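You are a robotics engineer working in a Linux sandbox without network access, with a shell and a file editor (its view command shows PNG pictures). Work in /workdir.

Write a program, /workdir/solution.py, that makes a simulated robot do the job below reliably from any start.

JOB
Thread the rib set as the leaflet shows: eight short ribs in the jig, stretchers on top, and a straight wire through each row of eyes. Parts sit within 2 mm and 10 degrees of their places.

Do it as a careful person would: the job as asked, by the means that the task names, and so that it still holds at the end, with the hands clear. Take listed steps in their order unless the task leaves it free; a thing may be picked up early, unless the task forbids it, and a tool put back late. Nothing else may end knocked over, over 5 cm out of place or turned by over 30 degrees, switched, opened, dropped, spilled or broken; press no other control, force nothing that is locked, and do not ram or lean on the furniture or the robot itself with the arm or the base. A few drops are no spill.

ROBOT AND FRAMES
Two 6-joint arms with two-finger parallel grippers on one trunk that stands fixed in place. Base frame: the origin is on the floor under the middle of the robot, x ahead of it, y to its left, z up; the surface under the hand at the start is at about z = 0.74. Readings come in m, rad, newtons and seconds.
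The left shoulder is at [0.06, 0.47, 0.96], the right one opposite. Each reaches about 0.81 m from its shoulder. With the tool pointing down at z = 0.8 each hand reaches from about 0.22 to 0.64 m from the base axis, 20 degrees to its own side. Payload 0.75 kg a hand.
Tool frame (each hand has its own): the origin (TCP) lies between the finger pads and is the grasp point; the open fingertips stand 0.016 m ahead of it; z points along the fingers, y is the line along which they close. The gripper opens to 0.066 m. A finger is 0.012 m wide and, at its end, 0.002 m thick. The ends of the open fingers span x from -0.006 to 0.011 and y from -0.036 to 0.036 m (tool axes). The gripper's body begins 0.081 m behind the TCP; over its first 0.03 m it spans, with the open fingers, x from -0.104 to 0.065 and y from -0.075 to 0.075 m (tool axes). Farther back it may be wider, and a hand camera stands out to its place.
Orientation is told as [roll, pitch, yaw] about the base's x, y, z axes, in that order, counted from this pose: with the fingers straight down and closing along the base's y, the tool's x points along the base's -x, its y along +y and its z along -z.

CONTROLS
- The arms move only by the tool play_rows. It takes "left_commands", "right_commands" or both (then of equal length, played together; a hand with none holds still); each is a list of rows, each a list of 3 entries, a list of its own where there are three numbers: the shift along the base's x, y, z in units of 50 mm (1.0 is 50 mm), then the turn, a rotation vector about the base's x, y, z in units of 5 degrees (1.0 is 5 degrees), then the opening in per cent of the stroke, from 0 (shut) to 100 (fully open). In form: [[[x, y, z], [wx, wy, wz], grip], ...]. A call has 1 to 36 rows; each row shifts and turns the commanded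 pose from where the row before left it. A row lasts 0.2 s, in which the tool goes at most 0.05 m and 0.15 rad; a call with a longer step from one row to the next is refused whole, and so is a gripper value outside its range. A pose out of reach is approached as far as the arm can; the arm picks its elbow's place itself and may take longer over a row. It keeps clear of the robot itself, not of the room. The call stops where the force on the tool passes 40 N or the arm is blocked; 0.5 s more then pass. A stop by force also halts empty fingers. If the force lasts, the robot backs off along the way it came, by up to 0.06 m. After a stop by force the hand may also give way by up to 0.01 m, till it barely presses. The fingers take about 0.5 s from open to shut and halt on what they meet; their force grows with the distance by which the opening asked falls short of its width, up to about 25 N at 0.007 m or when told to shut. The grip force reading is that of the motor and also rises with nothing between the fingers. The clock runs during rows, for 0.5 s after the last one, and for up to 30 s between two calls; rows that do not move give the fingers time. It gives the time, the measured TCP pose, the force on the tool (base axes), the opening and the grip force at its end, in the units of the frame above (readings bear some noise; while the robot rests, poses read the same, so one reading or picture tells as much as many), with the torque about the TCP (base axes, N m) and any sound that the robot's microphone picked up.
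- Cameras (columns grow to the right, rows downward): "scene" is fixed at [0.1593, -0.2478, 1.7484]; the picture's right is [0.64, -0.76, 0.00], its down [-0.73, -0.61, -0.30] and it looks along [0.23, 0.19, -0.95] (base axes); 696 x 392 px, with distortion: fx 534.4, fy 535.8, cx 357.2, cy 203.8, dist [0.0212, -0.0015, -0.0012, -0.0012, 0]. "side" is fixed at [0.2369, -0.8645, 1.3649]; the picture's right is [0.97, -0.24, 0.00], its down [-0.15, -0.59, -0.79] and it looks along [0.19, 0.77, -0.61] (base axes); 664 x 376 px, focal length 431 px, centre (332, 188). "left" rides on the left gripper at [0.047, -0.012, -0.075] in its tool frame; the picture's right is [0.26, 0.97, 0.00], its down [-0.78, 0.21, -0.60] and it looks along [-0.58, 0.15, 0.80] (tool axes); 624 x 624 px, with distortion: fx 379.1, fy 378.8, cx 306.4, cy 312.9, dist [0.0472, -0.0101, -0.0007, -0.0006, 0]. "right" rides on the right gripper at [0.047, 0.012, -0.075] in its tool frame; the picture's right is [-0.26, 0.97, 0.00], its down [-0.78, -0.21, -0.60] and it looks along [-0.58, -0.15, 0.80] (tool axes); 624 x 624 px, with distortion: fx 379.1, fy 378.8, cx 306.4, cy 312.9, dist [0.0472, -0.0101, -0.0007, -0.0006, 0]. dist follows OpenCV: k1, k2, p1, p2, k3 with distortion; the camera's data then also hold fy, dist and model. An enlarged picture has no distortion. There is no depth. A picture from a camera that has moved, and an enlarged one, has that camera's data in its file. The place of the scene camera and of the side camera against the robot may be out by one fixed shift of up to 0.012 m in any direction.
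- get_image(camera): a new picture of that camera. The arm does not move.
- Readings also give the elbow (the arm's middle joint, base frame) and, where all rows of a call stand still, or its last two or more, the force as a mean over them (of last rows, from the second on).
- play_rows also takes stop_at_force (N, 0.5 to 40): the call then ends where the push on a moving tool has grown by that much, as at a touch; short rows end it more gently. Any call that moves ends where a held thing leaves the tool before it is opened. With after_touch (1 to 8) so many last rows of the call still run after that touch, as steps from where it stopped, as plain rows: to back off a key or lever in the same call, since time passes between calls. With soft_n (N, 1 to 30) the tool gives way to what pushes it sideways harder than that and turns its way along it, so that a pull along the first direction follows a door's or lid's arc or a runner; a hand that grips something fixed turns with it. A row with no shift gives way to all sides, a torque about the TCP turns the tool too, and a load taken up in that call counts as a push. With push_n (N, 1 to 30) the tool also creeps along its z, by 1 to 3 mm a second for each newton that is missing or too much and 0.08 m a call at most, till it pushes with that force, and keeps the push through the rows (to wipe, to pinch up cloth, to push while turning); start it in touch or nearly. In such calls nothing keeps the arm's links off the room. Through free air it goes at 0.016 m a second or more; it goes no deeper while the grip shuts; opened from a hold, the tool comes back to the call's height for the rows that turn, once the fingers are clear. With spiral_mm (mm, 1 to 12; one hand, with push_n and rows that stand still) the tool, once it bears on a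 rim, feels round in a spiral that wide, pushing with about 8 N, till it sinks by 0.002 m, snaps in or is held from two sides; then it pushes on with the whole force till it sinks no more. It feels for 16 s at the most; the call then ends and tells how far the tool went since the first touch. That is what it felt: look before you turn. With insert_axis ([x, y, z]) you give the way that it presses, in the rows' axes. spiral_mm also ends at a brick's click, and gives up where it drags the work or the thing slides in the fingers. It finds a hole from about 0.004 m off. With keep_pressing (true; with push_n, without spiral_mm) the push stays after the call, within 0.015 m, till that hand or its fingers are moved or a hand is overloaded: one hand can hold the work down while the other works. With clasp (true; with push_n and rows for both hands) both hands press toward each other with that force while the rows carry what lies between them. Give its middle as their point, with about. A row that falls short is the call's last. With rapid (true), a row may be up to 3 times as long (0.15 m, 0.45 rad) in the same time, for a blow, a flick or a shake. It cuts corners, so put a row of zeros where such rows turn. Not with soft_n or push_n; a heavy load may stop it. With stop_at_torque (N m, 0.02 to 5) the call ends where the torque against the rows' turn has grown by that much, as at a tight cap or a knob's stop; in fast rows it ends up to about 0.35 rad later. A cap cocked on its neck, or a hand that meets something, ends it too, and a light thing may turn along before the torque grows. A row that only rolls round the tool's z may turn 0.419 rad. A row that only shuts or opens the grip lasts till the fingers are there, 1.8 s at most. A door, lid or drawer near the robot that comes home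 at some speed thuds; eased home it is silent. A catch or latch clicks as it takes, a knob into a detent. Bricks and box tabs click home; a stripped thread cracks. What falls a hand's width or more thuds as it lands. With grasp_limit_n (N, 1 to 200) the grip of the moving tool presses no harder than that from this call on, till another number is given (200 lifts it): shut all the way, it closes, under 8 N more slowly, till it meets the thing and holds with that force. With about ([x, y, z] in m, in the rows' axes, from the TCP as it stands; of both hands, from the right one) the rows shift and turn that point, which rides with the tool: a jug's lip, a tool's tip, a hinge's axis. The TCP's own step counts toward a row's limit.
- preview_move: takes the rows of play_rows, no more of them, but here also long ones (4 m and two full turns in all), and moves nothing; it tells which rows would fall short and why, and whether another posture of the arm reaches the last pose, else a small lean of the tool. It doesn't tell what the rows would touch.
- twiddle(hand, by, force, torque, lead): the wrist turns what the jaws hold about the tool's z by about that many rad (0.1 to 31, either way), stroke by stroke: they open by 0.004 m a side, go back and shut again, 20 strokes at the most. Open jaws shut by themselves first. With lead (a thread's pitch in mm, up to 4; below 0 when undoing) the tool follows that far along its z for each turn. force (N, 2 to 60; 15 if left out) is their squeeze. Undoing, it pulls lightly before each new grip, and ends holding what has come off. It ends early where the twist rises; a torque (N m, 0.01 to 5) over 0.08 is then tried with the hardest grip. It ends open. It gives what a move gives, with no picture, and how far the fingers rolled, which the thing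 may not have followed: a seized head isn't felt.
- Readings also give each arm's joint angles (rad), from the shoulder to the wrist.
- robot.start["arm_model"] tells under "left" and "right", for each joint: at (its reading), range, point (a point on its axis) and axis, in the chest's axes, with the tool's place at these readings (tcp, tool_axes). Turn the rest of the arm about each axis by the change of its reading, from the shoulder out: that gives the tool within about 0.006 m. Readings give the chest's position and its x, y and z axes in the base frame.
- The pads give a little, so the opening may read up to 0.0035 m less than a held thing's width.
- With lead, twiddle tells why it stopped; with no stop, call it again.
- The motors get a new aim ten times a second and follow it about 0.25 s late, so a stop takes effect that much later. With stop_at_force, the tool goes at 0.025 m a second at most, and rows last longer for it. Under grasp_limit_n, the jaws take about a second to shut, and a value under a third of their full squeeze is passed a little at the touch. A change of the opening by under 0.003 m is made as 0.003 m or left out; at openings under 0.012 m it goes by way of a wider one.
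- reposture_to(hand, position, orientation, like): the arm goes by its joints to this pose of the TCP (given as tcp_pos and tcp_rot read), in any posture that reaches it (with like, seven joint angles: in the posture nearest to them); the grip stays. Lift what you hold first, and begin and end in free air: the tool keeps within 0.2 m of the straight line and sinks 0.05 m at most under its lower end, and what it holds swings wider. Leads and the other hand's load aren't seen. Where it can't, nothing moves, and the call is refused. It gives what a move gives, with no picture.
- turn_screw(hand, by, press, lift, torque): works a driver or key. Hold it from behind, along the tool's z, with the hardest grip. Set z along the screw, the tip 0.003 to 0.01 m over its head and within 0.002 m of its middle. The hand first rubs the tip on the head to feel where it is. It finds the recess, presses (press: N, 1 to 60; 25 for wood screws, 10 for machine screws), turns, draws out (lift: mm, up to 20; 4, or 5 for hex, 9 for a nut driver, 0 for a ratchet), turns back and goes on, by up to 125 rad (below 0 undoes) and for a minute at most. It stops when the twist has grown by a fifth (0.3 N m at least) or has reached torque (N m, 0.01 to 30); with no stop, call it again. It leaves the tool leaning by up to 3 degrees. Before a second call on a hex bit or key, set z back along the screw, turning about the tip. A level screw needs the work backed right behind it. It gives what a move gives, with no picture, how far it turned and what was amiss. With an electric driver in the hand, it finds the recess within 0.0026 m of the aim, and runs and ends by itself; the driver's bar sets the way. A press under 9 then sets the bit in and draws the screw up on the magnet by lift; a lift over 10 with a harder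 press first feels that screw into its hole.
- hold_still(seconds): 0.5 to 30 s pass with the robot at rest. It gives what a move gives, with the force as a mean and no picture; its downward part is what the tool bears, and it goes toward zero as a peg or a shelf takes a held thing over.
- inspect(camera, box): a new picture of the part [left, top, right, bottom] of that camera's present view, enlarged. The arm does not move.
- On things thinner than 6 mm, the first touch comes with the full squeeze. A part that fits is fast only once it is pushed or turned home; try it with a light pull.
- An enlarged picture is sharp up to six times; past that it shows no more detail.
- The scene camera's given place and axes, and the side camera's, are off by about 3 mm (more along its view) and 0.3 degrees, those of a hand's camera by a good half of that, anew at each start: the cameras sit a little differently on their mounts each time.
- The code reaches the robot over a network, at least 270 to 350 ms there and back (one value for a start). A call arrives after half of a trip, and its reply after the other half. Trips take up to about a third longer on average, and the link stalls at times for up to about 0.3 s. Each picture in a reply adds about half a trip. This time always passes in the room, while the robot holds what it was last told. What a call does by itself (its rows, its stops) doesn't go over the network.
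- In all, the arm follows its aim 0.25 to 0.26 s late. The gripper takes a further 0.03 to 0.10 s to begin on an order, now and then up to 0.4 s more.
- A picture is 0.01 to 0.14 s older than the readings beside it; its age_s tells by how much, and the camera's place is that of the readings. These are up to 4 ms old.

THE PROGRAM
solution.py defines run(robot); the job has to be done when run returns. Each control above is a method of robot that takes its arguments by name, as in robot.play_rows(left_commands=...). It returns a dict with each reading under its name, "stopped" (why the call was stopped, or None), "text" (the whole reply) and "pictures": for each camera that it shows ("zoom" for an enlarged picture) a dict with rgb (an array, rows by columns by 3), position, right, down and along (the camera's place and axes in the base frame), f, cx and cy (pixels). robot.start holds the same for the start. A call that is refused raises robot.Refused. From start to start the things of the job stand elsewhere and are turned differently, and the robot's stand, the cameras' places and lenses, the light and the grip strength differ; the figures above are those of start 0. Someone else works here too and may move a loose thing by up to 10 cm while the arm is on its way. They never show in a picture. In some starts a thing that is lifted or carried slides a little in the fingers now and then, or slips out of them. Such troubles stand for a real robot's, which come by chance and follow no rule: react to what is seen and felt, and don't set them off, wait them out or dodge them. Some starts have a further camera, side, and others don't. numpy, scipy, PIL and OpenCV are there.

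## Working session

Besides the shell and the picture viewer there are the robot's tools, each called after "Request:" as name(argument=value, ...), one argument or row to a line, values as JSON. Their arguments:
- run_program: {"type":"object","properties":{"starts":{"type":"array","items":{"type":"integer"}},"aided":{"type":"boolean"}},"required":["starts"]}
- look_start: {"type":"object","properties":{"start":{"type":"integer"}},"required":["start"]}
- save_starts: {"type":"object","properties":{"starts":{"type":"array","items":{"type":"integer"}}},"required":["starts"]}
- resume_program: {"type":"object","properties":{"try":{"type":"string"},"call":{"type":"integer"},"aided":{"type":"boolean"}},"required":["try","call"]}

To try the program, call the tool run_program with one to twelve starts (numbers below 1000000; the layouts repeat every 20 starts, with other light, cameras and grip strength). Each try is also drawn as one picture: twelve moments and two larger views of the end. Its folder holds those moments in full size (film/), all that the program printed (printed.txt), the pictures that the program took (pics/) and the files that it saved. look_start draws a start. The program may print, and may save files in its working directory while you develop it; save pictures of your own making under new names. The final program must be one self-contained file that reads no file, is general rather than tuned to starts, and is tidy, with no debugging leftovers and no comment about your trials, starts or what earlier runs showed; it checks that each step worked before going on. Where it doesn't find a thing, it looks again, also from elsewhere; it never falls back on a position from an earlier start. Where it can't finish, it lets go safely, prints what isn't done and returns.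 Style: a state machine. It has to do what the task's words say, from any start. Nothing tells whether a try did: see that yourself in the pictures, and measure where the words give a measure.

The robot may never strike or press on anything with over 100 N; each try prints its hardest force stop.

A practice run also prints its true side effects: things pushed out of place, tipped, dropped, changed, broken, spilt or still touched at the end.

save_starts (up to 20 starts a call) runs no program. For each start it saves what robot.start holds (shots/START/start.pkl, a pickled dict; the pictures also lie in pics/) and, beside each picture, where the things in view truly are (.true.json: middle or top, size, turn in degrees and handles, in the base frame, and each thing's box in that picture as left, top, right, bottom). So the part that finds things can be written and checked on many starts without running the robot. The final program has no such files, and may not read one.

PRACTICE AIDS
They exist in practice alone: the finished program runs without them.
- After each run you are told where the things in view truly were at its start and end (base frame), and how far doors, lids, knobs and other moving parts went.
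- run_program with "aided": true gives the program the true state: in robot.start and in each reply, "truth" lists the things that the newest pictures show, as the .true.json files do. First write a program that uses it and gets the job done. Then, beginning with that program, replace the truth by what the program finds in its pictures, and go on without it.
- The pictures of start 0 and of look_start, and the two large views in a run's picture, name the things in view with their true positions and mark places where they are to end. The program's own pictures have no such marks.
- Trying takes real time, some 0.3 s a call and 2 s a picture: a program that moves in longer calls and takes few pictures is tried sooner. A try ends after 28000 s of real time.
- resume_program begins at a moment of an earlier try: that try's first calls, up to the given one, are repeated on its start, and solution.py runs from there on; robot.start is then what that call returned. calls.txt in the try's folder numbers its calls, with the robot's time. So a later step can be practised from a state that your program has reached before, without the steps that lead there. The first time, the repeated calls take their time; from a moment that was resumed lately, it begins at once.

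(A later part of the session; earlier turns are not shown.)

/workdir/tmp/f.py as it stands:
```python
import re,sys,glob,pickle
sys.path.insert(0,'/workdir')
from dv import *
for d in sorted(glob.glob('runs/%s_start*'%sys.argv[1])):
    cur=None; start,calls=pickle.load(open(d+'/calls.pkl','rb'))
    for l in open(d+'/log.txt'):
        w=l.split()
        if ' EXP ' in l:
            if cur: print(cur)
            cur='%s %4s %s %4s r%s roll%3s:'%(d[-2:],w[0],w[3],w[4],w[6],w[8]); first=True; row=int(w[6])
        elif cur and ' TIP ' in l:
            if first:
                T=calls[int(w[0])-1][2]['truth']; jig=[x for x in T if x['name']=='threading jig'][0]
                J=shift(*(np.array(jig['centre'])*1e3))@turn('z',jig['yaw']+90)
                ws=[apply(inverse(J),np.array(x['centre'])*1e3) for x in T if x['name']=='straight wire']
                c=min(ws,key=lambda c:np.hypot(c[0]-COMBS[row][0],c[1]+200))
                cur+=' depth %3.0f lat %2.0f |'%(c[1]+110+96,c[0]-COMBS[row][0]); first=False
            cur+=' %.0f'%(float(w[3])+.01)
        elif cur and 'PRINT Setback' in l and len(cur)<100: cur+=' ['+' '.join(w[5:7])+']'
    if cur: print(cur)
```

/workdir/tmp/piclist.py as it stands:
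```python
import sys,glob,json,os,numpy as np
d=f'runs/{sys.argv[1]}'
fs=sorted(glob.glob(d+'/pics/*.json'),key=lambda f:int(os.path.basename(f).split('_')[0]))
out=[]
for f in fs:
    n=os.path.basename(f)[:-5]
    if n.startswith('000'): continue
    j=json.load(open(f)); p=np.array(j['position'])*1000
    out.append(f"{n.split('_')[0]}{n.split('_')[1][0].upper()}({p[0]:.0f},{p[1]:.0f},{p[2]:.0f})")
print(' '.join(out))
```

```bash
cd /workdir; sed -n 1393,1450p runs/052_start6/log.txt | cut -c1-200; echo ...; sed -n 1544,1595p runs/052_start6/log.txt | cut -c1-200
```

```text
 393 1117.0 STATE take_wire slot 7 [('r', -65, 35)] real 1626
 393 1117.0   doubt r jig 2.2
 394 1122.6   rows r 16 w 66.0 ff 0.0 F [3.3, 1.7, -1.7] 
 394 1122.6   travel r at [ 364. -365.  881.] miss [0.04 0.43 -0.27 |-0.9 -1.0 -2.7] q [ 0.68  0.13  2.18 -0.68  1.05 -0.35]
 395 1122.6   fit 11 n 242 share 0.82 weak 0.77 [7.31 1.68 0.13 |0.5 1.8 -28.8] sd [0.09 0.09 0.16 |2.4 2.2 1.2]
 395 1122.6   sight wire holder ok
 396 1130.9   rows r 33 w 66.0 ff 0.0 F [-5.8, 0.1, -0.1] 
 396 1130.9   travel r at [ 510. -383.  887.] miss [0.55 -0.18 -0.65 |7.1 -2.5 -0.9] q [-0.04  0.64  1.34  0.56  1.51  1.55]
 397 1130.9   fit 11 n 241 share 0.88 weak 0.84 [0.30 -0.56 0.93 |-3.2 0.5 -1.8] sd [0.08 0.09 0.15 |2.5 2.1 1.1]
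 397 1130.9   sight wire holder ok
 397 1130.9   fit wire n 430 share 0.96 weak 0.94 [-0.00 0.04 0.03 |-0.0 2.2 -0.5] sd [1.00 0.03 0.05 |10.0 0.8 0.5]
 397 1130.9   part wire [-110.     18.1    18.17  110.     17.98   17.69] roll -0.0
 397 1130.9   wire_end -1 -0.15000000000000002
 397 1130.9   wire_end -1 -0.15000000000000002
 397 1130.9   ALONG True [ 0.15 18.04 17.93]
 397 1130.9   fit wire n 430 share 0.97 weak 0.96 [0.00 0.07 -0.16 |-0.0 0.1 0.3] sd [1.00 0.03 0.05 |10.0 0.8 0.5]
 397 1130.9   part wire [-110.    -17.97   17.75  110.    -17.9    17.73] roll 0.0
 397 1130.9   wire_end -1 0.6
 397 1130.9   wire_end -1 0.09999999999999998
 397 1130.9   ALONG True [ -0.35 -17.93  17.74]
 397 1130.9   doubt r wire holder 2.1
 398 1133.8   rows r 7 w 66.0 ff 0.1 F [4.4, -0.4, -2.1] 
 398 1133.8   travel r at [ 459. -423.  823.] miss [1.06 0.91 -0.44 |1.1 -1.7 1.7] q [-0.07  0.4   1.92  0.5   0.87  1.25]
 399 1133.8   fit 11 n 173 share 0.92 weak 0.86 [0.06 0.33 1.34 |1.0 1.3 0.5] sd [0.08 0.05 0.17 |3.0 1.8 0.8]
 399 1133.8   sight wire holder ok
 399 1133.8   fit wire n 149 share 0.99 weak 0.99 [-0.00 -0.25 0.03 |0.0 0.0 0.3] sd [1.00 0.06 0.50 |60.0 3.0 0.7]
 399 1133.8   part wire [-109.85   17.82   18.2   110.15   17.77   17.71] roll 0.0
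 400 1135.8   rows r 1 w 14.9 ff 0.0 F [4.0, -0.6, -2.0] 
 401 1138.7   rows r 10 w 14.9 ff 0.1 F [-3.4, -0.5, 0.9] 
 401 1138.7   move r at [ 460. -405.  771.] miss [0.76 1.01 0.35 |-0.5 1.5 -4.9] q [-0.02  0.52  1.93  0.57  0.73  1.19]
 402 1138.7   fit 11 n 132 share 0.91 weak 0.78 [0.20 -0.67 -0.44 |0.0 0.0 -1.0] sd [0.12 0.04 0.11 |2.8 1.1 0.9]
 402 1138.7   sight wire holder ok
 402 1138.7   fit wire n 148 share 0.98 weak 0.98 [0.00 0.07 -0.01 |-0.0 0.1 0.5] sd [1.00 0.08 0.49 |60.0 3.0 0.6]
 402 1138.7   part wire [-109.85   17.83   18.2   110.15   17.88   17.69] roll 0.0
 403 1140.5   rows r 2 w 14.9 ff 0.0 F [4.5, 0.7, -3.2] 
 403 1140.5   move r at [ 459. -406.  772.] miss [0.79 1.20 -0.55 |-0.0 -1.4 2.1] q [-0.02  0.52  1.93  0.57  0.73  1.2 ]
 404 1141.7   rows r 2 w 14.9 ff 0.1 F [2.1, 0.5, -0.1] 
 404 1141.7   move r at [ 458. -406.  771.] miss [0.18 -0.09 0.16 |-3.2 3.6 -2.5] q [-0.02  0.52  1.94  0.58  0.73  1.18]
 405 1143.0   rows r 2 w 14.9 ff 0.1 F [-1.9, -0.8, -1.6] 
 405 1143.0   move r at [ 458. -406.  771.] miss [0.16 -0.29 0.15 |-2.9 3.6 -0.6] q [-0.02  0.52  1.94  0.58  0.73  1.18]
 406 1144.6   rows r 1 w 0.7 ff 6.4 F [-1.9, 1.1, -0.9] 
 406 1144.6 STATE lift_wire slot 7 [('r', -65, 35)] real 1654
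 407 1146.6   rows r 5 w 0.5 ff 5.8 F [1.5, 0.7, -3.1] 
 407 1146.6   move r at [ 460. -407.  787.] miss [-0.15 1.07 -1.33 |-2.6 -4.0 -1.0] q [-0.02  0.48  1.93  0.54  0.76  1.23]
 408 1148.4   rows r 5 w 0.5 ff 5.3 F [3.8, -0.3, -3.8] 
 408 1148.4   move r at [ 441. -406.  786.] miss [-0.40 0.17 -0.15 |2.4 -2.0 -1.0] q [-0.02  0.45  2.01  0.56  0.73  1.2 ]
 409 1148.4   fit 11 n 78 share 0.53 weak 0.00 [-0.00 -2.79 5.06 |-1.2 5.0 11.1] sd [1.00 1.01 2.22 |10.0 9.1 4.4]
 409 1148.4   fit 11 n 80 share 0.93 weak 0.81 [0.00 2.92 -5.34 |1.3 -4.7 14.6] sd [1.00 0.05 0.32 |9.9 4.0 1.8]
 410 1151.8   rows r 10 w 0.7 ff 5.9 F [-4.0, -0.6, 6.8] 
 410 1151.8   move r at [ 456. -405.  773.] miss [1.50 -2.17 -1.06 |4.1 5.0 -2.7] q [-0.02  0.51  1.94  0.57  0.73  1.19]
 411 1153.0   rows r 1 w 13.7 ff 0.0 F [-3.1, 0.6, 1.2] 
 412 1154.7   rows r 4 w 13.7 ff 0.0 F [-0.1, 0.5, -2.9] 
 412 1154.7   move r at [ 457. -405.  787.] miss [0.51 0.61 -1.19 |-4.0 1.0 0.0] q [-0.02  0.48  1.94  0.55  0.76  1.22]
 412 1154.7 PRINT Setback: the holder comes along with the wire.
 412 1154.7 STATE recover slot 7 [('r', -65, 35)] real 1670
 413 1155.8   rows r 1 w 13.7 ff 0.2 F [0.2, -0.2, -2.9] 
 414 1157.9   rows r 6 w 13.7 ff 0.0 F [-0.1, 0.6, -2.0] 
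 414 1157.9   move r at [ 456. -419.  827.] miss [1.40 0.50 -1.52 |-0.9 -1.0 -2.8] q [-0.05  0.38  1.93  0.49  0.86  1.27]
...
 420 1182.1 STATE take_wire slot 7 [('r', -65, 35)] real 1696
 420 1182.1   doubt r jig 2.1
 421 1188.0   rows r 17 w 65.8 ff 0.1 F [3.9, 1.5, -2.5] 
 421 1188.0   travel r at [ 368. -364.  880.] miss [1.27 -0.04 1.24 |-1.5 0.9 -4.6] q [ 0.67  0.15  2.15 -0.67  1.06 -0.34]
 422 1188.0   fit 11 n 245 share 0.83 weak 0.78 [-0.06 -3.54 -0.05 |-1.2 -1.0 5.3] sd [0.08 0.08 0.14 |2.2 1.9 1.0]
 422 1188.0   sight wire holder ok
 423 1196.0   rows r 33 w 65.8 ff 0.1 F [-4.7, 0.3, 0.4] 
 423 1196.0   travel r at [ 500. -378.  890.] miss [0.15 -0.77 -0.89 |1.2 4.3 -2.0] q [-0.03  0.6   1.41  0.57  1.48  1.54]
 424 1196.0   fit 11 n 240 share 0.89 weak 0.86 [-0.68 -0.28 -0.27 |-1.5 1.4 2.5] sd [0.08 0.08 0.14 |2.2 1.7 0.9]
 424 1196.0   sight wire holder ok
 424 1196.0   fit wire n 413 share 0.99 weak 0.98 [0.01 1.71 -0.46 |-0.0 -0.5 -16.4] sd [1.00 0.03 0.05 |10.0 0.9 0.5]
 424 1196.0   part wire [-109.98   21.51   17.39  109.99   17.91   17.5 ] roll 0.0
 424 1196.0   wire_end -1 -1.15
 424 1196.0   wire_end -1 -0.4
 424 1196.0   ALONG True [ 0.78 19.7  17.44]
 424 1196.0   fit wire n 430 share 0.98 weak 0.96 [-0.00 -0.53 -0.21 |-0.0 1.0 -0.0] sd [1.00 0.03 0.05 |10.0 0.9 0.4]
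 424 1196.0   part wire [-110.    -18.53   17.79  110.    -18.54   17.58] roll -0.0
 424 1196.0   wire_end -1 0.09999999999999998
 424 1196.0   wire_end -1 -0.4
 424 1196.0   ALONG True [  0.15 -18.53  17.69]
 424 1196.0   doubt r wire holder 1.6
 425 1204.5   rows r 33 w 65.8 ff 0.1 F [4.5, 2.3, -1.8] 
 425 1204.5   travel r at [ 454. -333.  819.] miss [0.97 0.27 -0.47 |3.5 -0.5 -1.4] q [ 0.46  0.53  1.67 -0.3   1.11 -0.88]
 426 1204.5   fit 11 n 152 share 0.93 weak 0.88 [-0.63 0.19 0.80 |2.5 1.3 0.9] sd [0.08 0.04 0.15 |2.7 1.7 0.8]
 426 1204.5   sight wire holder ok
 426 1204.5   fit wire n 141 share 0.99 weak 0.99 [-0.00 0.17 -0.02 |-0.0 0.0 0.5] sd [1.00 0.05 0.50 |60.0 3.0 0.7]
 426 1204.5   part wire [ 110.76   17.77   17.49 -109.21   21.27   17.37] roll -0.0
 427 1206.3   rows r 1 w 15.1 ff 0.1 F [3.1, 1.4, -1.6] 
 428 1209.1   rows r 10 w 15.1 ff 0.1 F [0.9, 0.0, 1.6] 
 428 1209.1   move r at [ 454. -351.  767.] miss [-0.28 -0.13 0.43 |1.1 2.7 3.0] q [ 0.43  0.63  1.72 -0.34  0.97 -0.84]
 429 1209.1   fit 11 n 130 share 0.82 weak 0.70 [-0.58 0.00 -0.50 |0.9 1.6 -1.4] sd [0.12 0.03 0.07 |2.7 1.4 0.7]
 429 1209.1   sight wire holder ok
 429 1209.1   fit wire n 137 share 0.97 weak 0.96 [-0.00 -0.21 0.03 |-0.0 0.3 2.1] sd [1.00 0.07 0.50 |60.0 3.0 0.6]
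 429 1209.1   part wire [ 110.77   18.22   17.55 -109.21   21.26   17.36] roll -0.0
 430 1211.0   rows r 2 w 15.1 ff 0.1 F [1.2, 0.7, -2.9] 
 430 1211.0   move r at [ 453. -351.  767.] miss [-0.21 0.36 0.32 |-1.2 -0.2 2.0] q [ 0.43  0.63  1.73 -0.33  0.97 -0.85]
 431 1212.6   rows r 1 w 0.2 ff 13.7 F [-1.4, 0.3, 1.2] 
 431 1212.6 STATE lift_wire slot 7 [('r', -65, 35)] real 1727
 432 1214.4   rows r 5 w 0.0 ff 12.5 F [1.1, 0.9, -3.6] 
 432 1214.4   move r at [ 454. -350.  782.] miss [-0.44 -0.47 0.28 |-2.3 -0.0 1.0] q [ 0.43  0.59  1.72 -0.32  1.01 -0.87]
 433 1216.3   rows r 5 w 0.0 ff 12.4 F [4.1, 2.0, -3.5] 
 433 1216.3   move r at [ 434. -351.  782.] miss [0.56 -0.04 0.39 |3.1 -2.0 2.9] q [ 0.44  0.55  1.81 -0.33  0.96 -0.83]
 434 1216.3   fit 11 n 75 share 0.46 weak 0.00 [0.00 -1.91 1.57 |-0.0 0.1 0.5] sd [1.00 0.57 2.77 |10.0 9.8 2.8]
 434 1216.3   fit 11 n 71 share 1.00 weak 0.99 [0.00 5.67 -0.40 |1.1 0.5 -0.2] sd [1.00 0.06 0.11 |10.0 4.2 1.4]
 435 1219.9   rows r 11 w 0.0 ff 12.5 F [-3.8, -1.6, 3.4] 
 435 1219.9   move r at [ 452. -352.  770.] miss [2.48 1.83 -0.36 |-6.7 8.0 -0.9] q [ 0.42  0.62  1.73 -0.33  0.98 -0.86]
 436 1221.1   rows r 1 w 14.2 ff 0.1 F [-2.5, -0.8, 1.0] 
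 437 1222.8   rows r 4 w 14.2 ff 0.1 F [0.0, 0.1, -1.7] 
 437 1222.8   move r at [ 451. -352.  785.] miss [0.44 -0.37 -1.75 |0.9 -2.0 -2.9] q [ 0.42  0.58  1.73 -0.32  1.02 -0.87]
 437 1222.8 PRINT Setback: the holder comes along with the wire.
 437 1222.8 STATE recover slot 7 [('r', -65, 35)] real 1743
 438 1223.8   rows r 1 w 14.2 ff 0.1 F [0.3, 1.0, -2.7] 
```

```bash
cd /workdir; sed -n 490,575p runs/052_start6/log.txt | cut -c1-190
```

```text
 134  400.5   travel r at [ 392. -105.  800.] miss [0.36 -0.99 1.31 |6.0 3.5 -1.5] q [ 0.96  0.58  1.71 -0.54  0.67  1.39]
 134  400.5 PRINT Setback: forced for the test.
 134  400.5 STATE recover slot 3 [('r', -65, 25)] real 530
 135  405.2   rows r 19 w 1.7 ff 33.3 F [3.4, 0.7, 0.2] 
 135  405.2   travel r at [ 289. -471.  960.] miss [0.80 -0.70 -0.40 |-2.0 -2.0 4.0] q [-0.   -0.37  2.29  0.    1.23 -0.  ]
 136  411.5   rows l 27 w 66.0 ff 0.1 F [-3.8, 6.2, -0.3] 
 136  411.5   travel l at [427.   2. 907.] miss [-1.60 0.96 -0.32 |-1.5 -1.7 -2.9] q [-0.88  0.66  1.14 -0.11  0.97  1.77]
 137  411.5   fit 98 n 334 share 0.87 weak 0.82 [-0.03 -0.16 0.05 |-0.0 -0.7 -1.2] sd [0.07 0.08 0.07 |1.1 0.8 0.7]
 137  411.5   sight jig ok
 137  411.5   doubt r jig 0.6
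 138  418.5   rows l 27 w 66.0 ff 0.0 F [3.8, 1.2, 1.1] 
 138  418.5   travel l at [291. 470. 960.] miss [-0.70 -0.30 0.20 |-7.0 0.0 -3.0] q [-0.01 -0.36  2.28  0.01  1.22 -0.01]
 139  423.2   rows r 19 w 1.7 ff 33.4 F [-0.3, -0.4, 1.6] 
 139  423.2   travel r at [ 379. -105.  801.] miss [0.24 -0.80 0.54 |1.4 2.8 -1.7] q [ 0.99  0.56  1.74 -0.55  0.66  1.43]
 139  423.2 PRINT Setback: forced for the test.
 139  423.2 STATE recover slot 3 [('r', -65, 25)] real 565
 140  427.9   rows r 19 w 1.7 ff 33.2 F [4.1, 0.8, -0.1] 
 140  427.9   travel r at [ 290. -470.  960.] miss [0.30 0.30 -0.50 |5.0 -4.0 2.0] q [ 0.01 -0.37  2.29 -0.01  1.22  0.01]
 141  434.1   rows l 27 w 66.0 ff 0.1 F [-3.6, 3.7, -0.5] 
 141  434.1   travel l at [424.  16. 908.] miss [0.23 0.11 0.27 |-2.1 -1.7 1.6] q [-0.86  0.61  1.23 -0.11  0.93  1.79]
 142  434.1   fit 98 n 355 share 0.83 weak 0.74 [-0.29 -1.12 0.55 |-2.3 -0.2 0.0] sd [0.07 0.08 0.07 |1.1 0.9 0.8]
 142  434.1   sight jig ok
 142  434.1 STATE lay_rib slot 3 [('r', -65, 25)] real 585
 142  434.1   doubt r jig 0.9
 143  441.0   rows l 27 w 66.0 ff 0.1 F [2.3, 0.2, 0.4] 
 143  441.0   travel l at [291. 470. 959.] miss [-1.20 0.50 1.10 |5.0 2.0 2.0] q [ 0.01 -0.36  2.28 -0.01  1.22  0.01]
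 144  445.7   rows r 19 w 1.7 ff 33.2 F [0.6, 0.4, 1.9] 
 144  445.7   travel r at [ 367. -106.  801.] miss [-0.22 -0.42 0.19 |-1.7 -0.1 1.8] q [ 1.01  0.54  1.78 -0.57  0.66  1.47]
 145  445.7   fit RIB n 25 share 0.86 weak 0.59 [0.00 1.40 -0.89 |-28.8 19.9 24.0] sd [1.00 0.39 1.66 |17.4 16.8 4.8]
 145  445.7   load in jig [-138.72    9.4    49.74  111.22   15.17   49.77] roll 0.1
 145  445.7   fit 98 n 419 share 0.80 weak 0.56 [0.75 0.76 0.41 |0.2 -0.8 -0.2] sd [0.06 0.07 0.18 |0.7 1.5 0.5]
 145  445.7   sight jig ok
 146  448.6   rows r 7 w 1.9 ff 33.4 F [-11.5, -5.8, 2.9] 
 146  448.6   move r at [ 379. -100.  784.] miss [12.48 3.61 -2.77 |-4.0 13.4 -8.2] q [ 0.99  0.6   1.72 -0.55  0.65  1.46]
 147  450.2   rows r 4 w 1.9 ff 33.1 F [-13.7, -7.0, 4.8] 
 147  450.2   move r at [379. -99. 784.] miss [12.54 4.41 -2.76 |2.6 13.4 -9.2] q [ 0.99  0.61  1.71 -0.55  0.66  1.46]
 148  451.8   rows r 4 w 1.9 ff 32.8 F [-10.0, -1.4, 1.3] 
 148  451.8   move r at [379. -98. 785.] miss [12.24 5.54 -3.34 |-0.1 15.5 -10.9] q [ 0.99  0.61  1.71 -0.54  0.66  1.45]
 149  453.7   rows r 5 w 1.9 ff 32.7 F [-9.8, -1.6, -0.4] 
 149  453.7   move r at [379. -98. 785.] miss [12.30 6.34 -3.56 |-3.2 13.1 -1.8] q [ 0.99  0.61  1.71 -0.55  0.66  1.46]
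 150  455.5   rows r 5 w 1.9 ff 32.6 F [-8.8, -1.2, -0.4] 
 150  455.5   move r at [379. -98. 784.] miss [12.41 5.82 -2.75 |-3.9 11.7 -17.5] q [ 0.99  0.61  1.71 -0.55  0.65  1.45]
 151  458.1   rows r 9 w 1.9 ff 33.1 F [-16.6, -7.8, 19.4] 
 151  458.1   move r at [381. -95. 783.] miss [6.41 9.78 -13.46 |-13.9 -7.5 -7.8] q [ 1.    0.62  1.71 -0.59  0.64  1.5 ]
 152  458.1   fit RIB n 18 share 0.58 weak 0.45 [0.00 -0.85 -1.01 |-40.8 -14.1 -15.1] sd [1.00 0.60 1.97 |21.2 19.3 7.6]
 152  458.1   load in jig [-125.48   21.31   28.92  124.51   20.57   31.2 ] roll 0.5
 152  458.1   fit 98 n 419 share 0.76 weak 0.48 [1.74 0.30 -0.37 |-1.8 -0.3 -0.7] sd [0.05 0.06 0.16 |0.6 1.4 0.4]
 152  458.1   sight jig ok
 152  458.1   DOWN 3 False [-12.21   9.82   7.83 -12.22   9.3    9.84]
 153  460.6   rows r 5 w 1.9 ff 33.5 F [-7.4, -0.9, -2.2] 
 153  460.6   move r at [381. -98. 785.] miss [12.86 5.92 -2.42 |2.6 6.2 -13.4] q [ 0.99  0.61  1.71 -0.56  0.66  1.45]
 154  462.5   rows r 5 w 1.9 ff 33.4 F [-9.2, -1.4, -1.4] 
 154  462.5   move r at [381. -97. 786.] miss [12.25 6.57 -3.12 |-3.0 9.3 -17.0] q [ 0.99  0.61  1.71 -0.55  0.65  1.43]
 155  464.3   rows r 5 w 2.2 ff 33.3 F [-9.0, -0.7, -0.4] 
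 155  464.3   move r at [381. -95. 787.] miss [12.29 8.58 -3.49 |-11.4 5.3 -13.4] q [ 0.99  0.61  1.71 -0.56  0.65  1.44]
 156  466.2   rows r 5 w 2.2 ff 33.0 F [-8.8, -0.6, 1.0] 
 156  466.2   move r at [381. -96. 787.] miss [12.18 7.48 -3.38 |-8.0 7.5 -21.6] q [ 0.99  0.61  1.71 -0.55  0.65  1.43]
 157  468.0   rows r 5 w 1.9 ff 33.3 F [-9.0, 0.1, 0.6] 
 157  468.0   move r at [381. -95. 787.] miss [12.12 8.49 -3.63 |-9.4 6.2 -13.4] q [ 0.99  0.61  1.7  -0.55  0.65  1.44]
 158  470.8   rows r 10 w 2.2 ff 32.9 F [-16.2, -8.6, 18.2] 
 158  470.8   move r at [381. -96. 783.] miss [8.03 8.62 -12.38 |-8.0 -2.8 -13.2] q [ 0.99  0.61  1.71 -0.58  0.64  1.47]
 159  470.8   fit RIB n 17 share 0.63 weak 0.54 [0.00 -0.94 0.36 |-43.7 -11.3 -13.0] sd [1.00 0.59 2.00 |20.9 19.4 7.5]
 159  470.8   load in jig [-126.8    19.71   28.98  123.2    20.16   29.98] roll 0.1
 159  470.8   fit 98 n 416 share 0.76 weak 0.49 [0.27 -0.24 -0.00 |-1.0 -0.2 0.0] sd [0.05 0.06 0.16 |0.6 1.4 0.4]
 159  470.8   sight jig ok
 159  470.8   DOWN 3 False [-12.03   8.92   7.6  -12.03   9.29   8.48]
 160  473.3   rows r 5 w 2.2 ff 32.7 F [-8.6, 1.8, -2.8] 
 160  473.3   move r at [382. -96. 786.] miss [12.22 7.50 -1.97 |-4.8 7.8 -14.2] q [ 0.99  0.61  1.71 -0.55  0.64  1.43]
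 161  475.1   rows r 5 w 2.2 ff 33.1 F [-8.1, 1.8, -1.7] 
 161  475.1   move r at [382. -97. 786.] miss [12.06 6.61 -2.26 |-7.6 10.0 -20.5] q [ 0.99  0.6   1.71 -0.55  0.64  1.42]
 162  476.9   rows r 5 w 1.9 ff 33.1 F [-10.5, -2.2, 0.6] 
 162  476.9   move r at [382. -98. 786.] miss [11.79 6.13 -2.60 |-3.6 7.7 -11.4] q [ 0.99  0.6   1.71 -0.55  0.64  1.43]
 163  478.6   rows r 4 w 2.2 ff 33.1 F [-9.5, -1.2, 0.3] 
 163  478.6   move r at [382. -98. 786.] miss [11.67 6.33 -2.65 |-4.8 6.0 -18.8] q [ 0.99  0.6   1.71 -0.56  0.64  1.42]
 164  480.2   rows r 4 w 2.2 ff 32.9 F [-9.7, -2.8, 0.9] 
 164  480.2   move r at [382. -97. 786.] miss [11.68 6.53 -2.64 |-6.2 7.2 -24.3] q [ 0.99  0.6   1.71 -0.55  0.64  1.42]
 165  482.8   rows r 9 w 2.4 ff 32.9 F [-14.0, -6.9, 14.5] 
 165  482.8   move r at [383. -95. 782.] miss [7.41 9.36 -10.23 |-13.4 -5.8 -23.3] q [ 0.99  0.62  1.71 -0.59  0.62  1.45]
 166  482.8   fit RIB n 17 share 0.44 weak 0.38 [0.01 -0.74 -0.33 |-30.0 -9.5 -12.0] sd [1.00 0.63 2.04 |22.6 19.6 8.1]
 166  482.8   load in jig [-125.44   19.74   26.54  124.53   23.32   28.31] roll 0.1
 166  482.8   fit 98 n 420 share 0.77 weak 0.46 [0.28 0.48 0.00 |-0.3 -1.3 0.6] sd [0.04 0.06 0.15 |0.6 1.3 0.4]
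 166  482.8   sight jig ok
 166  482.8   DOWN 3 False [-10.64   8.58   5.25 -10.67  11.64   6.75]
 167  484.8   rows r 1 w 14.4 ff 0.0 F [-1.0, -1.6, 1.5] 
 168  486.5   rows r 4 w 14.4 ff 0.1 F [1.0, -0.1, -2.2] 
 168  486.5   move r at [ 402. -105.  795.] miss [-4.02 1.20 -1.41 |-5.1 -16.0 -22.5] q [ 0.95  0.59  1.71 -0.6   0.63  1.41]
```

```bash
cd /workdir; cp tmp/src_v5/p6_job.py src/p6_job.py; ls -tr tmp/*.py | tr '\n' ' '; echo; ls runs | sed 's/_.*//' | uniq -c | tr '\n' ' '; echo; sed -n '/def wire_rack_shape/,/^def /p' src/p1_shapes.py; grep -n "WIRE_\|FINGER_\|PAD_" src/p1_shapes.py | head -30; python3 tmp/piclist.py 052_start6 | tr ' ' '\n' | sed -n '105,150p' | tr '\n' ' '
```

```text
tmp/x1.py tmp/x2.py tmp/main010.py tmp/collect.py tmp/ribs.py tmp/pic.py tmp/main011.py tmp/collect2.py tmp/c.py tmp/e.py tmp/d.py tmp/exp1.py tmp/main012.py tmp/f.py tmp/wcollect.py tmp/wt.py tmp/wcollect2.py tmp/wt2.py tmp/servo2.py tmp/servo3.py tmp/a.py tmp/servolib.py tmp/servo1.py tmp/b.py tmp/hcollect.py tmp/h1.py tmp/h2.py tmp/h3.py tmp/h4.py tmp/h5.py tmp/ed1.py tmp/e1.py tmp/v1.py tmp/v3.py tmp/e2.py tmp/e3.py tmp/v2.py tmp/e4.py tmp/v4.py tmp/v5.py tmp/h6.py tmp/e5.py tmp/r1.py tmp/exp2.py tmp/main013.py tmp/solution013.py tmp/exp3.py tmp/exp4.py tmp/final_v1.py tmp/ends.py tmp/exp5.py tmp/g.py tmp/rp.py tmp/conv.py tmp/simpush.py tmp/simpush2.py tmp/over.py tmp/exp6.py tmp/exp7.py tmp/exp8.py tmp/creep.py tmp/still.py tmp/exp9_head.py tmp/exp9.py tmp/k1.py tmp/exp10.py tmp/k2.py tmp/exp11_body.py tmp/exp12.py tmp/exp11.py tmp/final_v2.py tmp/rp2.py tmp/bcol.py tmp/ban.py tmp/final_v3.py tmp/rp3.py tmp/sheet2.py tmp/rp4.py tmp/rp5.py tmp/passfit.py tmp/passfit2.py tmp/reach.py tmp/rp6.py tmp/final_v4.py tmp/zoomrail.py tmp/piclist.py tmp/cm1.py tmp/offl.py tmp/cm2.py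 tmp/rb1.py tmp/rb2.py tmp/rb3.py tmp/shares.py tmp/leans.py tmp/wb1.py tmp/cm3.py tmp/br1.py tmp/we1.py tmp/we2.py tmp/cand.py tmp/we3.py tmp/final_v5.py tmp/jn1.py tmp/jn2.py tmp/jn3.py tmp/jn4.py tmp/jn5.py tmp/jn6.py tmp/x_hover.py 
      1 002       1 003       1 004       3 005       1 006       1 007       1 008       1 009      12 010      12 011      12 012      12 013       1 014      12 015      12 016      12 017      12 018       1 019       1 020       1 021       1 022       1 023       8 024       1 026       1 027      10 028       8 029       1 030       8 031       2 032       7 033       1 034       5 035      12 036      12 039      12 040       8 044      10 045      10 046       4 048      10 049      10 050       4 052 
def wire_rack_shape():
    solids = [(block(-115, 115, -37.5, 37.5, 0, 7.6), WOOD)]
    for x in (-70, 70):
        solids.append((block(x - 4, x + 4, -28, 28, 7.6, 17.2), WOOD))
        solids += [(block(x - 4, x + 4, a, b, 17.2, 19.7, 1.3, (0, 0, 1.1, 1.1)), WOOD)
                   for a, b in teeth(WIRE_SLOTS, 1, 28)]
    return Shape(solids + [(block(-WIRE_END, WIRE_END, y - 1, y + 1, 17.2, 18.8), MASK) for y in WIRE_SLOTS])


def finger_solids(width, stuff, margin=0.0):
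89:WIRE_SLOTS = (18.0, -18.0)
90:JIG_SEAT, RACK_SEAT, WIRE_SEAT = 21.45, 20.7, 17.9
94:WIRE_END, WIRE_RADIUS = 110.0, 0.6
95:PAD_MIDDLE, FINGER_END = 3.5, 16.7              # along the tool's x and z
96:FINGER_THICKNESS, FINGER_SLOPE = 1.74, 24.1     # at its end, and of its outer face in degrees
175:                   for a, b in teeth(WIRE_SLOTS, 1, 28)]
176:    return Shape(solids + [(block(-WIRE_END, WIRE_END, y - 1, y + 1, 17.2, 18.8), MASK) for y in WIRE_SLOTS])
180:    outline = [(x, y, FINGER_END + margin) for x in (-1.42 - margin, 8.52 + margin)
181:               for y in (-margin, FINGER_THICKNESS + margin)]
201:WIRE_MASK = Shape([(block(-WIRE_END, WIRE_END, -1, 1, -0.7, 0.9), MASK)])
474L(463,71,970) 477R(452,-287,966) 479R(326,-367,958) 481R(541,-380,968) 483R(440,-354,904) 486R(439,-370,852) 492R(419,-371,867) 499R(463,-304,967) 502L(465,56,967) 505R(541,-330,973) 507R(332,-314,968) 509R(400,-353,905) 512R(398,-373,853) 516R(416,-374,866) 520R(604,-218,888) 522R(604,-320,872) 534R(532,-239,918) 536R(619,-306,918) 546L(507,0,916) 550L(593,30,927) 552L(593,30,927) 556L(514,-1,924) 558L(574,15,922) 561R(522,-191,914) 563R(578,-257,915) 566L(459,66,968) 569R(460,-294,963) 571R(319,-377,959) 573R(543,-385,966) 576R(465,-396,910) 579R(466,-383,857) 584R(445,-381,868) 592L(466,55,968) 595R(466,-296,965) 597R(319,-315,956) 599R(534,-382,966) 601R(433,-366,905) 604R(431,-380,850) 609R(411,-381,864) 616R(477,-286,964) 619L(473,66,975) 622R(311,-376,956) 624R(542,-369,974) 626R(431,-366,906) 629R(430,-380,851) 633R(408,-380,864) 
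```

```bash
cd /workdir/tmp; for f in exp5 exp6 exp7 exp8 exp9_head exp10 exp11_body exp12; do echo "=== $f"; head -c 2600 $f.py; done 2>&1 | cut -c1-200 | head -330
```

```text
=== exp5

class Exp(Job):
    def close(s,m):
        a=s.right; a.squeeze=3
        if m==0: a.grip(0)
        if m==1: a.squeeze=1; a.grip(0)
        if m==2: a.grip(2.0); a.grip(0)
        if m==3:
            a.opening=0; a.play([[[0,0,0],[0,0,0],float(g)] for g in np.round(np.linspace(21,0,22),1)])
        if m==4: a.grip(0.66)
        if m==5: a.squeeze=200; a.grip(0)
        r=_H.calls[-1][2]
        return r['right_gripper_width']*1e3,r['right_finger_force']
    def look(s,wire):
        a,t=s.right,s.wire_rack
        t.disturb(3); v=a.view(); f=s.locate(t,v)
        ok=wire.fit([(v,f)],spread((1,1,0.5),(0.06,0.003,0.015)))
        return inverse(f)@inverse(a.mount),ok
    def run(s):
        _H.overlays=False
        rng=np.random.default_rng(int(abs(s.robot.start['left_tcp_pos'][0])*1e4))
        s.calibrate(); a,t=s.right,s.wire_rack; s.row=0; n=0; dead=[]
        s.make_sure(a,s.jig,wire_seat(0)@Wire.grip(WIRE_END,0))
        for k in range(5):
          try:
            sights=s.overviews(t,[a]); wires=[]
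            for y in WIRE_SLOTS:
                w=Wire.find(t,shift(0,y,WIRE_SEAT),sights)
                if w and y not in dead: wires+=[w,Wire(t,w.place@turn('z',180))]
            if not wires: break
            s.plan_wire(wires); w=s.part; grip=Wire.grip(Wire.HOLD,s.lean); slot=18*np.sign(w.place[1,3])
            s.visit(a,t,w.place@grip@shift(z=-55),STROKE); v=a.view(); s.aim_at(w,[(v,s.locate(t,v))]); a.grip(15)
            g=s.atlas.goal(t,a,w.place@grip); a.move(g@shift(z=-14),g,pace=14)
            s.look(w)
            while n<72:
                n+=1; m=int(rng.integers(6))
                dy,dyaw=rng.normal(0,0.9),rng.normal(0,1.0)
                dy=float(np.clip(dy-0.0,-2.5,2.5))
                g=s.atlas.goal(t,a,w.place@shift(Wire.HOLD,dy)@turn('z',dyaw)@shift(-Wire.HOLD)@grip)
                a.move(g,pace=8); a.settle(g,1.5,0.012)
                h0,ok=s.look(w); tool0=a.tool; rel=inverse(w.place)@h0
                ey=apply(rel,(PAD_MIDDLE,0,FINGER_END-4)); eyaw=np.degrees(np.arctan2(-rel[1,0],-rel[0,0]))
                wd,ff=s.close(m); a.squeeze=200; a.grip(15)
                h1,ok=s.look(w)
                kick=inverse(tool0@inverse(h0))@(a.tool@inverse(h1))
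                ends=apply(kick,[(-70,0,0),(70,0,0)])[:,1]
                off=apply(w.place,[(-70,0,0),(70,0,0)])-(0,slot,WIRE_SEAT)
                T=_H.calls[-1][2].get('truth') or []
                low=min([x['foot_top_z'][0] for x in T if x['name']=='straight wire']+[1])*1e3
                _log('CYCLE m',m,'err %.2f %.2f %.2f'%(ey[1],eyaw,ey[2]),'w %.1f ff %.1=== exp6

def _main(robot):
    j=Job(robot); arm=j.right; r=robot.get_image(camera='right')
    x=[x for x in r['truth'] if x['name']=='wire holder'][0]; _print(x)
    th=j.wire_rack; th.rough=th.rest=shift(x['centre'][0]*1e3,x['centre'][1]*1e3,TABLE)@turn('z',x['yaw']); th.wander=4; th.stay=1
    j.jig.rough=j.jig.rest=shift(410,-115,TABLE)
    arm.opening=0; arm.squeeze=3; Atlas.SURE=100
    v=arm.view(r['pictures']['right']); f=j.atlas.sight(th,v); _print('first',f is not None)
    th.wander=4; j.berth=shift(0,18*np.sign(j.atlas.hand(th,arm)[1,3]),WIRE_SEAT)
    w=Wire(th,np.eye(4)); w.in_tool=inverse(Wire.grip(Wire.HOLD,-15)); arm.load=j.part=w
    try: _print(j.lift_wire())
    except Trouble as e: _print('TROUBLE',e)
    robot.get_image(camera='right')
=== exp7

class Exp(Job):
    bias=0
    def overhang(s): return super().overhang()+s.bias
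    def push_wire(s):
        s.bias=3 if s.pushes==0 and s.row==0 and not s.bias and s.force else 0
        if s.bias: _log('FORCED OVERSHOOT')
        try: return super().push_wire()
        finally: s.bias=0
    def close_on(s,arm,part,grip):
        g=arm.grip
        def grip_(o):
            if o==0: _log('SKEW',part.name,'%.1f'%(1e3*(inverse(s.atlas.hand(part.thing,arm))@part.place)[1,0]))
            g(o)
        arm.grip=grip_
        try: super().close_on(arm,part,grip)
        finally: arm.grip=g
def _main(robot):
    j=Exp(robot); j.force=True; j.run()
=== exp8

class Exp(Job):
    """Pushes each wire back and forth to gather figures on the last steps."""
    bias=0
    def overhang(s): return super().overhang()+s.bias
    def push_wire(s):
        s.bias=2.5 if s.pushes==0 and s.row==0 and s.force else 0
        if s.bias: _log('FORCED OVERSHOOT')
        try: return super().push_wire()
        finally: s.bias=0
def _main(robot):
    j=Exp(robot); j.force=int(robot.start['left_tcp_pos'][0]*1e4)%2==0; j.run()
=== exp9_head

def _tr(tag):
    r=_H.calls[-1][2]
    _print(tag,'F',r.get('right_contact_force'),*['%s %s y%.0f t%.0f z%s;'%(x['name'][0],np.round(np.array(x['centre'])*1e3).astype(int),x['yaw'],x.get('tilt',0),np.round(np.array(x['foot_top_z'])*1e3
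def _setup(robot):
    j=Job(robot); a=j.right; a.grip(15); a.move(a.tool@shift(z=-40),pace=14); a.travel(shift(330,-280,1000)@DOWN,STROKE)
    pics={n:robot.get_image(camera=n)['pictures'][n] for n in ('scene','right')}; robot.start=dict(robot.start,pictures=pics)
    a.calibrate(a.view(pics['right'])); c=ColourMap([View(pics['scene']),a.view(pics['right'])]); j.wire_rack.place_by(c); j.jig.place_by(c)
    return j,a,j.wire_rack
def _wires(j):
    t=j.wire_rack; sights=j.overviews(t,[j.right]); out=[]
    for y in WIRE_SLOTS:
        w=Wire.find(t,shift(0,y,WIRE_SEAT),sights)
        if w:
            off=apply(w.place,[(-70,0,0),(70,0,0)])-[(-70,y,WIRE_SEAT),(70,y,WIRE_SEAT)]; _print('wire',y,off.ravel()); out.append((w,off[:,1]))
    return out
=== exp10

class Exp(Job):
    def look(s,wire):
        a,t=s.right,s.wire_rack
        t.disturb(3); v=a.view(); f=s.locate(t,v)
        ok=wire.fit([(v,f)],spread((1,1,0.5),(0.06,0.003,0.015)))
        return inverse(f)@inverse(a.mount),ok
    def run(s):
        _H.overlays=False
        rng=np.random.default_rng(int(abs(s.robot.start['left_tcp_pos'][0])*1e4))
        s.calibrate(); a,t=s.right,s.wire_rack; s.row=0; n=0; dead=[]; N=96; tally={0:[0,0],2:[0,0]}
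        s.make_sure(a,s.jig,wire_seat(0)@Wire.grip(WIRE_END,0))
        for k in range(6):
          try:
            sights=s.overviews(t,[a]); wires=[]
            for y in WIRE_SLOTS:
                w=Wire.find(t,shift(0,y,WIRE_SEAT),sights)
                if w and y not in dead: wires+=[w,Wire(t,w.place@turn('z',180))]
            if not wires: break
            s.plan_wire(wires); w=s.part; grip=Wire.grip(Wire.HOLD,s.lean); slot=18*np.sign(w.place[1,3])
            s.visit(a,t,w.place@grip@shift(z=-55),STROKE); v=a.view(); s.aim_at(w,[(v,s.locate(t,v))]); a.grip(15)
            g=s.atlas.goal(t,a,w.place@grip); a.move(g@shift(z=-14),g,pace=14)
            s.look(w)
            while n<N:
                n+=1; m=2 if n<=72 else 0
                dy,dyaw=m*(-1)**n,rng.uniform(0.7,1.9)*(-1)**(n//2)
                g=s.atlas.goal(t,a,w.place@shift(Wire.HOLD,dy)@turn('z',dyaw)@shift(-Wire.HOLD)@grip)
                a.move(g,pace=8); a.settle(g,1.5,0.012)
                h0=s.atlas.hand(t,a); tool0=a.tool; rel=inverse(w.place)@h0
                ey=apply(rel,(PAD_MIDDLE,0,FINGER_END-4)); eyaw=np.degrees(np.arctan2(-rel[1,0],-rel[0,0]))
                a.squeeze=3; a.grip(0); wd=a.width; jig=(inverse(tool0)@a.tool)[1,3]; a.squeeze=200; a.grip(15)
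                h1,ok=s.look(w)
                kick=inverse(tool0@inverse(h0))@(a.tool@inverse(h1))
                ends=apply(kick,[(-70,0,0),(70,0,0)])[:,1]
                off=apply(w.place,[(-70,0,0),(70,0,0)])-(0,slot,WIRE_SEAT)
                _log('CYCLE m',m,'err %.2f %.2f %.2f'%(ey[1],eyaw,ey[2]),'w %.1f jig %.2f'%(wd,jig),'kick %.2f %.2f'%tuple(ends),'off %.2f %.2f'%tuple(off[:,1]),ok)
                tally[m][0]+=1
                if np.abs(off[:,1]).max()>1.4 or not ok:
                    a.squeeze=3; a.grip(0); p=a.tool; a.move(shift(z=10)@p,pace=8); a.view()
                    T=_H.calls[-1][2].get('truth') or []; H=[x for x in T if x['name']=='wire holder']
                    stuck=bool(H and H[0]['tilt']>2)
                    _log('SUSPECT m',m,'stuck',stuck); a.move(p,pace=4); a.squeeze=200; a.grip(15)
                    if stuck: dead.app=== exp11_body

class Exp(Job):
    def look(s,wire):
        a,t=s.right,s.wire_rack
        t.disturb(3); v=a.view(); f=s.locate(t,v)
        ok=wire.fit([(v,f)],spread((1,1,0.5),(0.06,0.003,0.015)))
        return inverse(f)@inverse(a.mount),ok
    def run(s):
        _H.overlays=False
        rng=np.random.default_rng(int(abs(s.robot.start['left_tcp_pos'][0])*1e4))
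        s.calibrate(); a,t=s.right,s.wire_rack; s.row=0; n=0; dead=[]; N=NN; tally={m:[0,0,0] for m in MODES}
        s.make_sure(a,s.jig,wire_seat(0)@Wire.grip(WIRE_END,0))
        for k in range(6):
          try:
            sights=s.overviews(t,[a]); wires=[]
            for y in WIRE_SLOTS:
                w=Wire.find(t,shift(0,y,WIRE_SEAT),sights)
                if w and y not in dead: wires+=[w,Wire(t,w.place@turn('z',180))]
            if not wires: break
            s.plan_wire(wires); w=s.part; grip=Wire.grip(Wire.HOLD,s.lean); slot=18*np.sign(w.place[1,3])
            s.visit(a,t,w.place@grip@shift(z=-55),STROKE); v=a.view(); s.aim_at(w,[(v,s.locate(t,v))]); a.grip(15)
            g=s.atlas.goal(t,a,w.place@grip); a.move(g@shift(z=-14),g,pace=14)
            s.look(w)
            while n<N:
                n+=1; m=MODES[n%len(MODES)]
                dy,dyaw=0,rng.uniform(0.9,1.9)*rng.choice([-1,1])
                g=s.atlas.goal(t,a,w.place@shift(Wire.HOLD,dy)@turn('z',dyaw)@shift(-Wire.HOLD)@grip)
                a.move(g,pace=8); a.settle(g,1.5,0.012)
                h0=s.atlas.hand(t,a); tool0=a.tool; rel=inverse(w.place)@h0
                ey=apply(rel,(PAD_MIDDLE,0,FINGER_END-4)); eyaw=np.degrees(np.arctan2(-rel[1,0],-rel[0,0]))
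                a.squeeze=200; a.grip(m); wd=a.width; jig=_H.calls[-1][2]['right_finger_force']; a.squeeze=200; a.grip(15)
                h1,ok=s.look(w)
                kick=inverse(tool0@inverse(h0))@(a.tool@inverse(h1))
                ends=apply(kick,[(-70,0,0),(70,0,0)])[:,1]
                off=apply(w.place,[(-70,0,0),(70,0,0)])-(0,slot,WIRE_SEAT)
                _log('CYCLE m',m,'err %.2f %.2f %.2f'%(ey[1],eyaw,ey[2]),'w %.1f jig %.2f'%(wd,jig),'kick %.2f %.2f'%tuple(ends),'off %.2f %.2f'%tuple(off[:,1]),ok)
                tally[m][0]+=1
                if np.abs(off[:,1]).max()>1.4 or not ok:
                    a.squeeze=3; a.grip(0); p=a.tool; a.move(shift(z=10)@p,pace=8); a.view()
                    T=_H.calls[-1][2].get('truth') or []; H=[x for x in T if x['name']=='wire holder']
                    stuck=bool(H and H[0]['tilt']>2)
                    _log('SUSPECT m',m,'stuck',stuck); a.move(p,pace=4); a.squeeze=200; a.grip(15)
                  === exp12

def _tr(tag):
    r=_H.calls[-1][2]
    _print(tag,'F',r.get('right_contact_force'),*['%s %s y%.0f t%.0f z%s;'%(x['name'][0],np.round(np.array(x['centre'])*1e3).astype(int),x['yaw'],x.get('tilt',0),np.round(np.array(x['foot_top_z'])*1e3
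def _setup(robot):
    j=Job(robot); a=j.right; a.grip(15); a.move(a.tool@shift(z=-40),pace=14); a.travel(shift(330,-280,1000)@DOWN,STROKE)
    pics={n:robot.get_image(camera=n)['pictures'][n] for n in ('scene','right')}; robot.start=dict(robot.start,pictures=pics)
    a.calibrate(a.view(pics['right'])); c=ColourMap([View(pics['scene']),a.view(pics['right'])]); j.wire_rack.place_by(c); j.jig.place_by(c)
    return j,a,j.wire_rack
def _wires(j):
    t=j.wire_rack; sights=j.overviews(t,[j.right]); out=[]
    for y in WIRE_SLOTS:
        w=Wire.find(t,shift(0,y,WIRE_SEAT),sights)
        if w:
            off=apply(w.place,[(-70,0,0),(70,0,0)])-[(-70,y,WIRE_SEAT),(70,y,WIRE_SEAT)]; _print('wire',y,off.ravel()); out.append((w,off[:,1]))
    return out

def _off(j,w):
    a,t=j.right,j.wire_rack; t.disturb(6); v=a.view(); f=j.locate(t,v)
    w.fit([(v,f)],spread((1,1,0.3),(0.06,0.002,0.015)))
    y=18*np.sign(w.place[1,3]); s=np.sign(w.place[0,0])
    return apply(w.place,[(-70*s,0,0),(70*s,0,0)])[:,1]-y
def _main(robot):
    j,a,t=_setup(robot); w,off=max(_wires(j),key=lambda o:np.abs(o[1]).max()); way=2*np.abs(off).argmax()-1; d=np.sign(off[np.abs(off).argmax()])
    for X,trials in ((-18,[(2,0),(-2,0),(4,0),(-4,0),(7,0),(-7,0)]),(52,[(0,5),(0,-5),(4,0),(-4,0),(7,0),(-7,0)])):
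        g0=max([shift(way*X)@turn('z',r)@Wire.grip(0,l) for r in (0,180) for l in (-15,0)],key=lambda g:j.ease(a,t,w.place@g))
        j.visit(a,t,w.place@g0@shift(z=-45),STROKE); j.locate(t,a.view()); a.grip(15)
        for skew,push in trials:
            rel=w.place@shift(way*X,-d*push)@turn('z',-d*way*skew)@shift(-way*X)@g0
            g=j.atlas.goal(t,a,rel); a.move(g,pace=10); a.settle(g,1.5,0.012)
            a.grip(0); a.grip(15); _print(X,skew,push,_off(j,w),np.round(heading(t.rest)))
        a.move(a.tool@shift(z=-40),pace=14)
    _wires(j)
```

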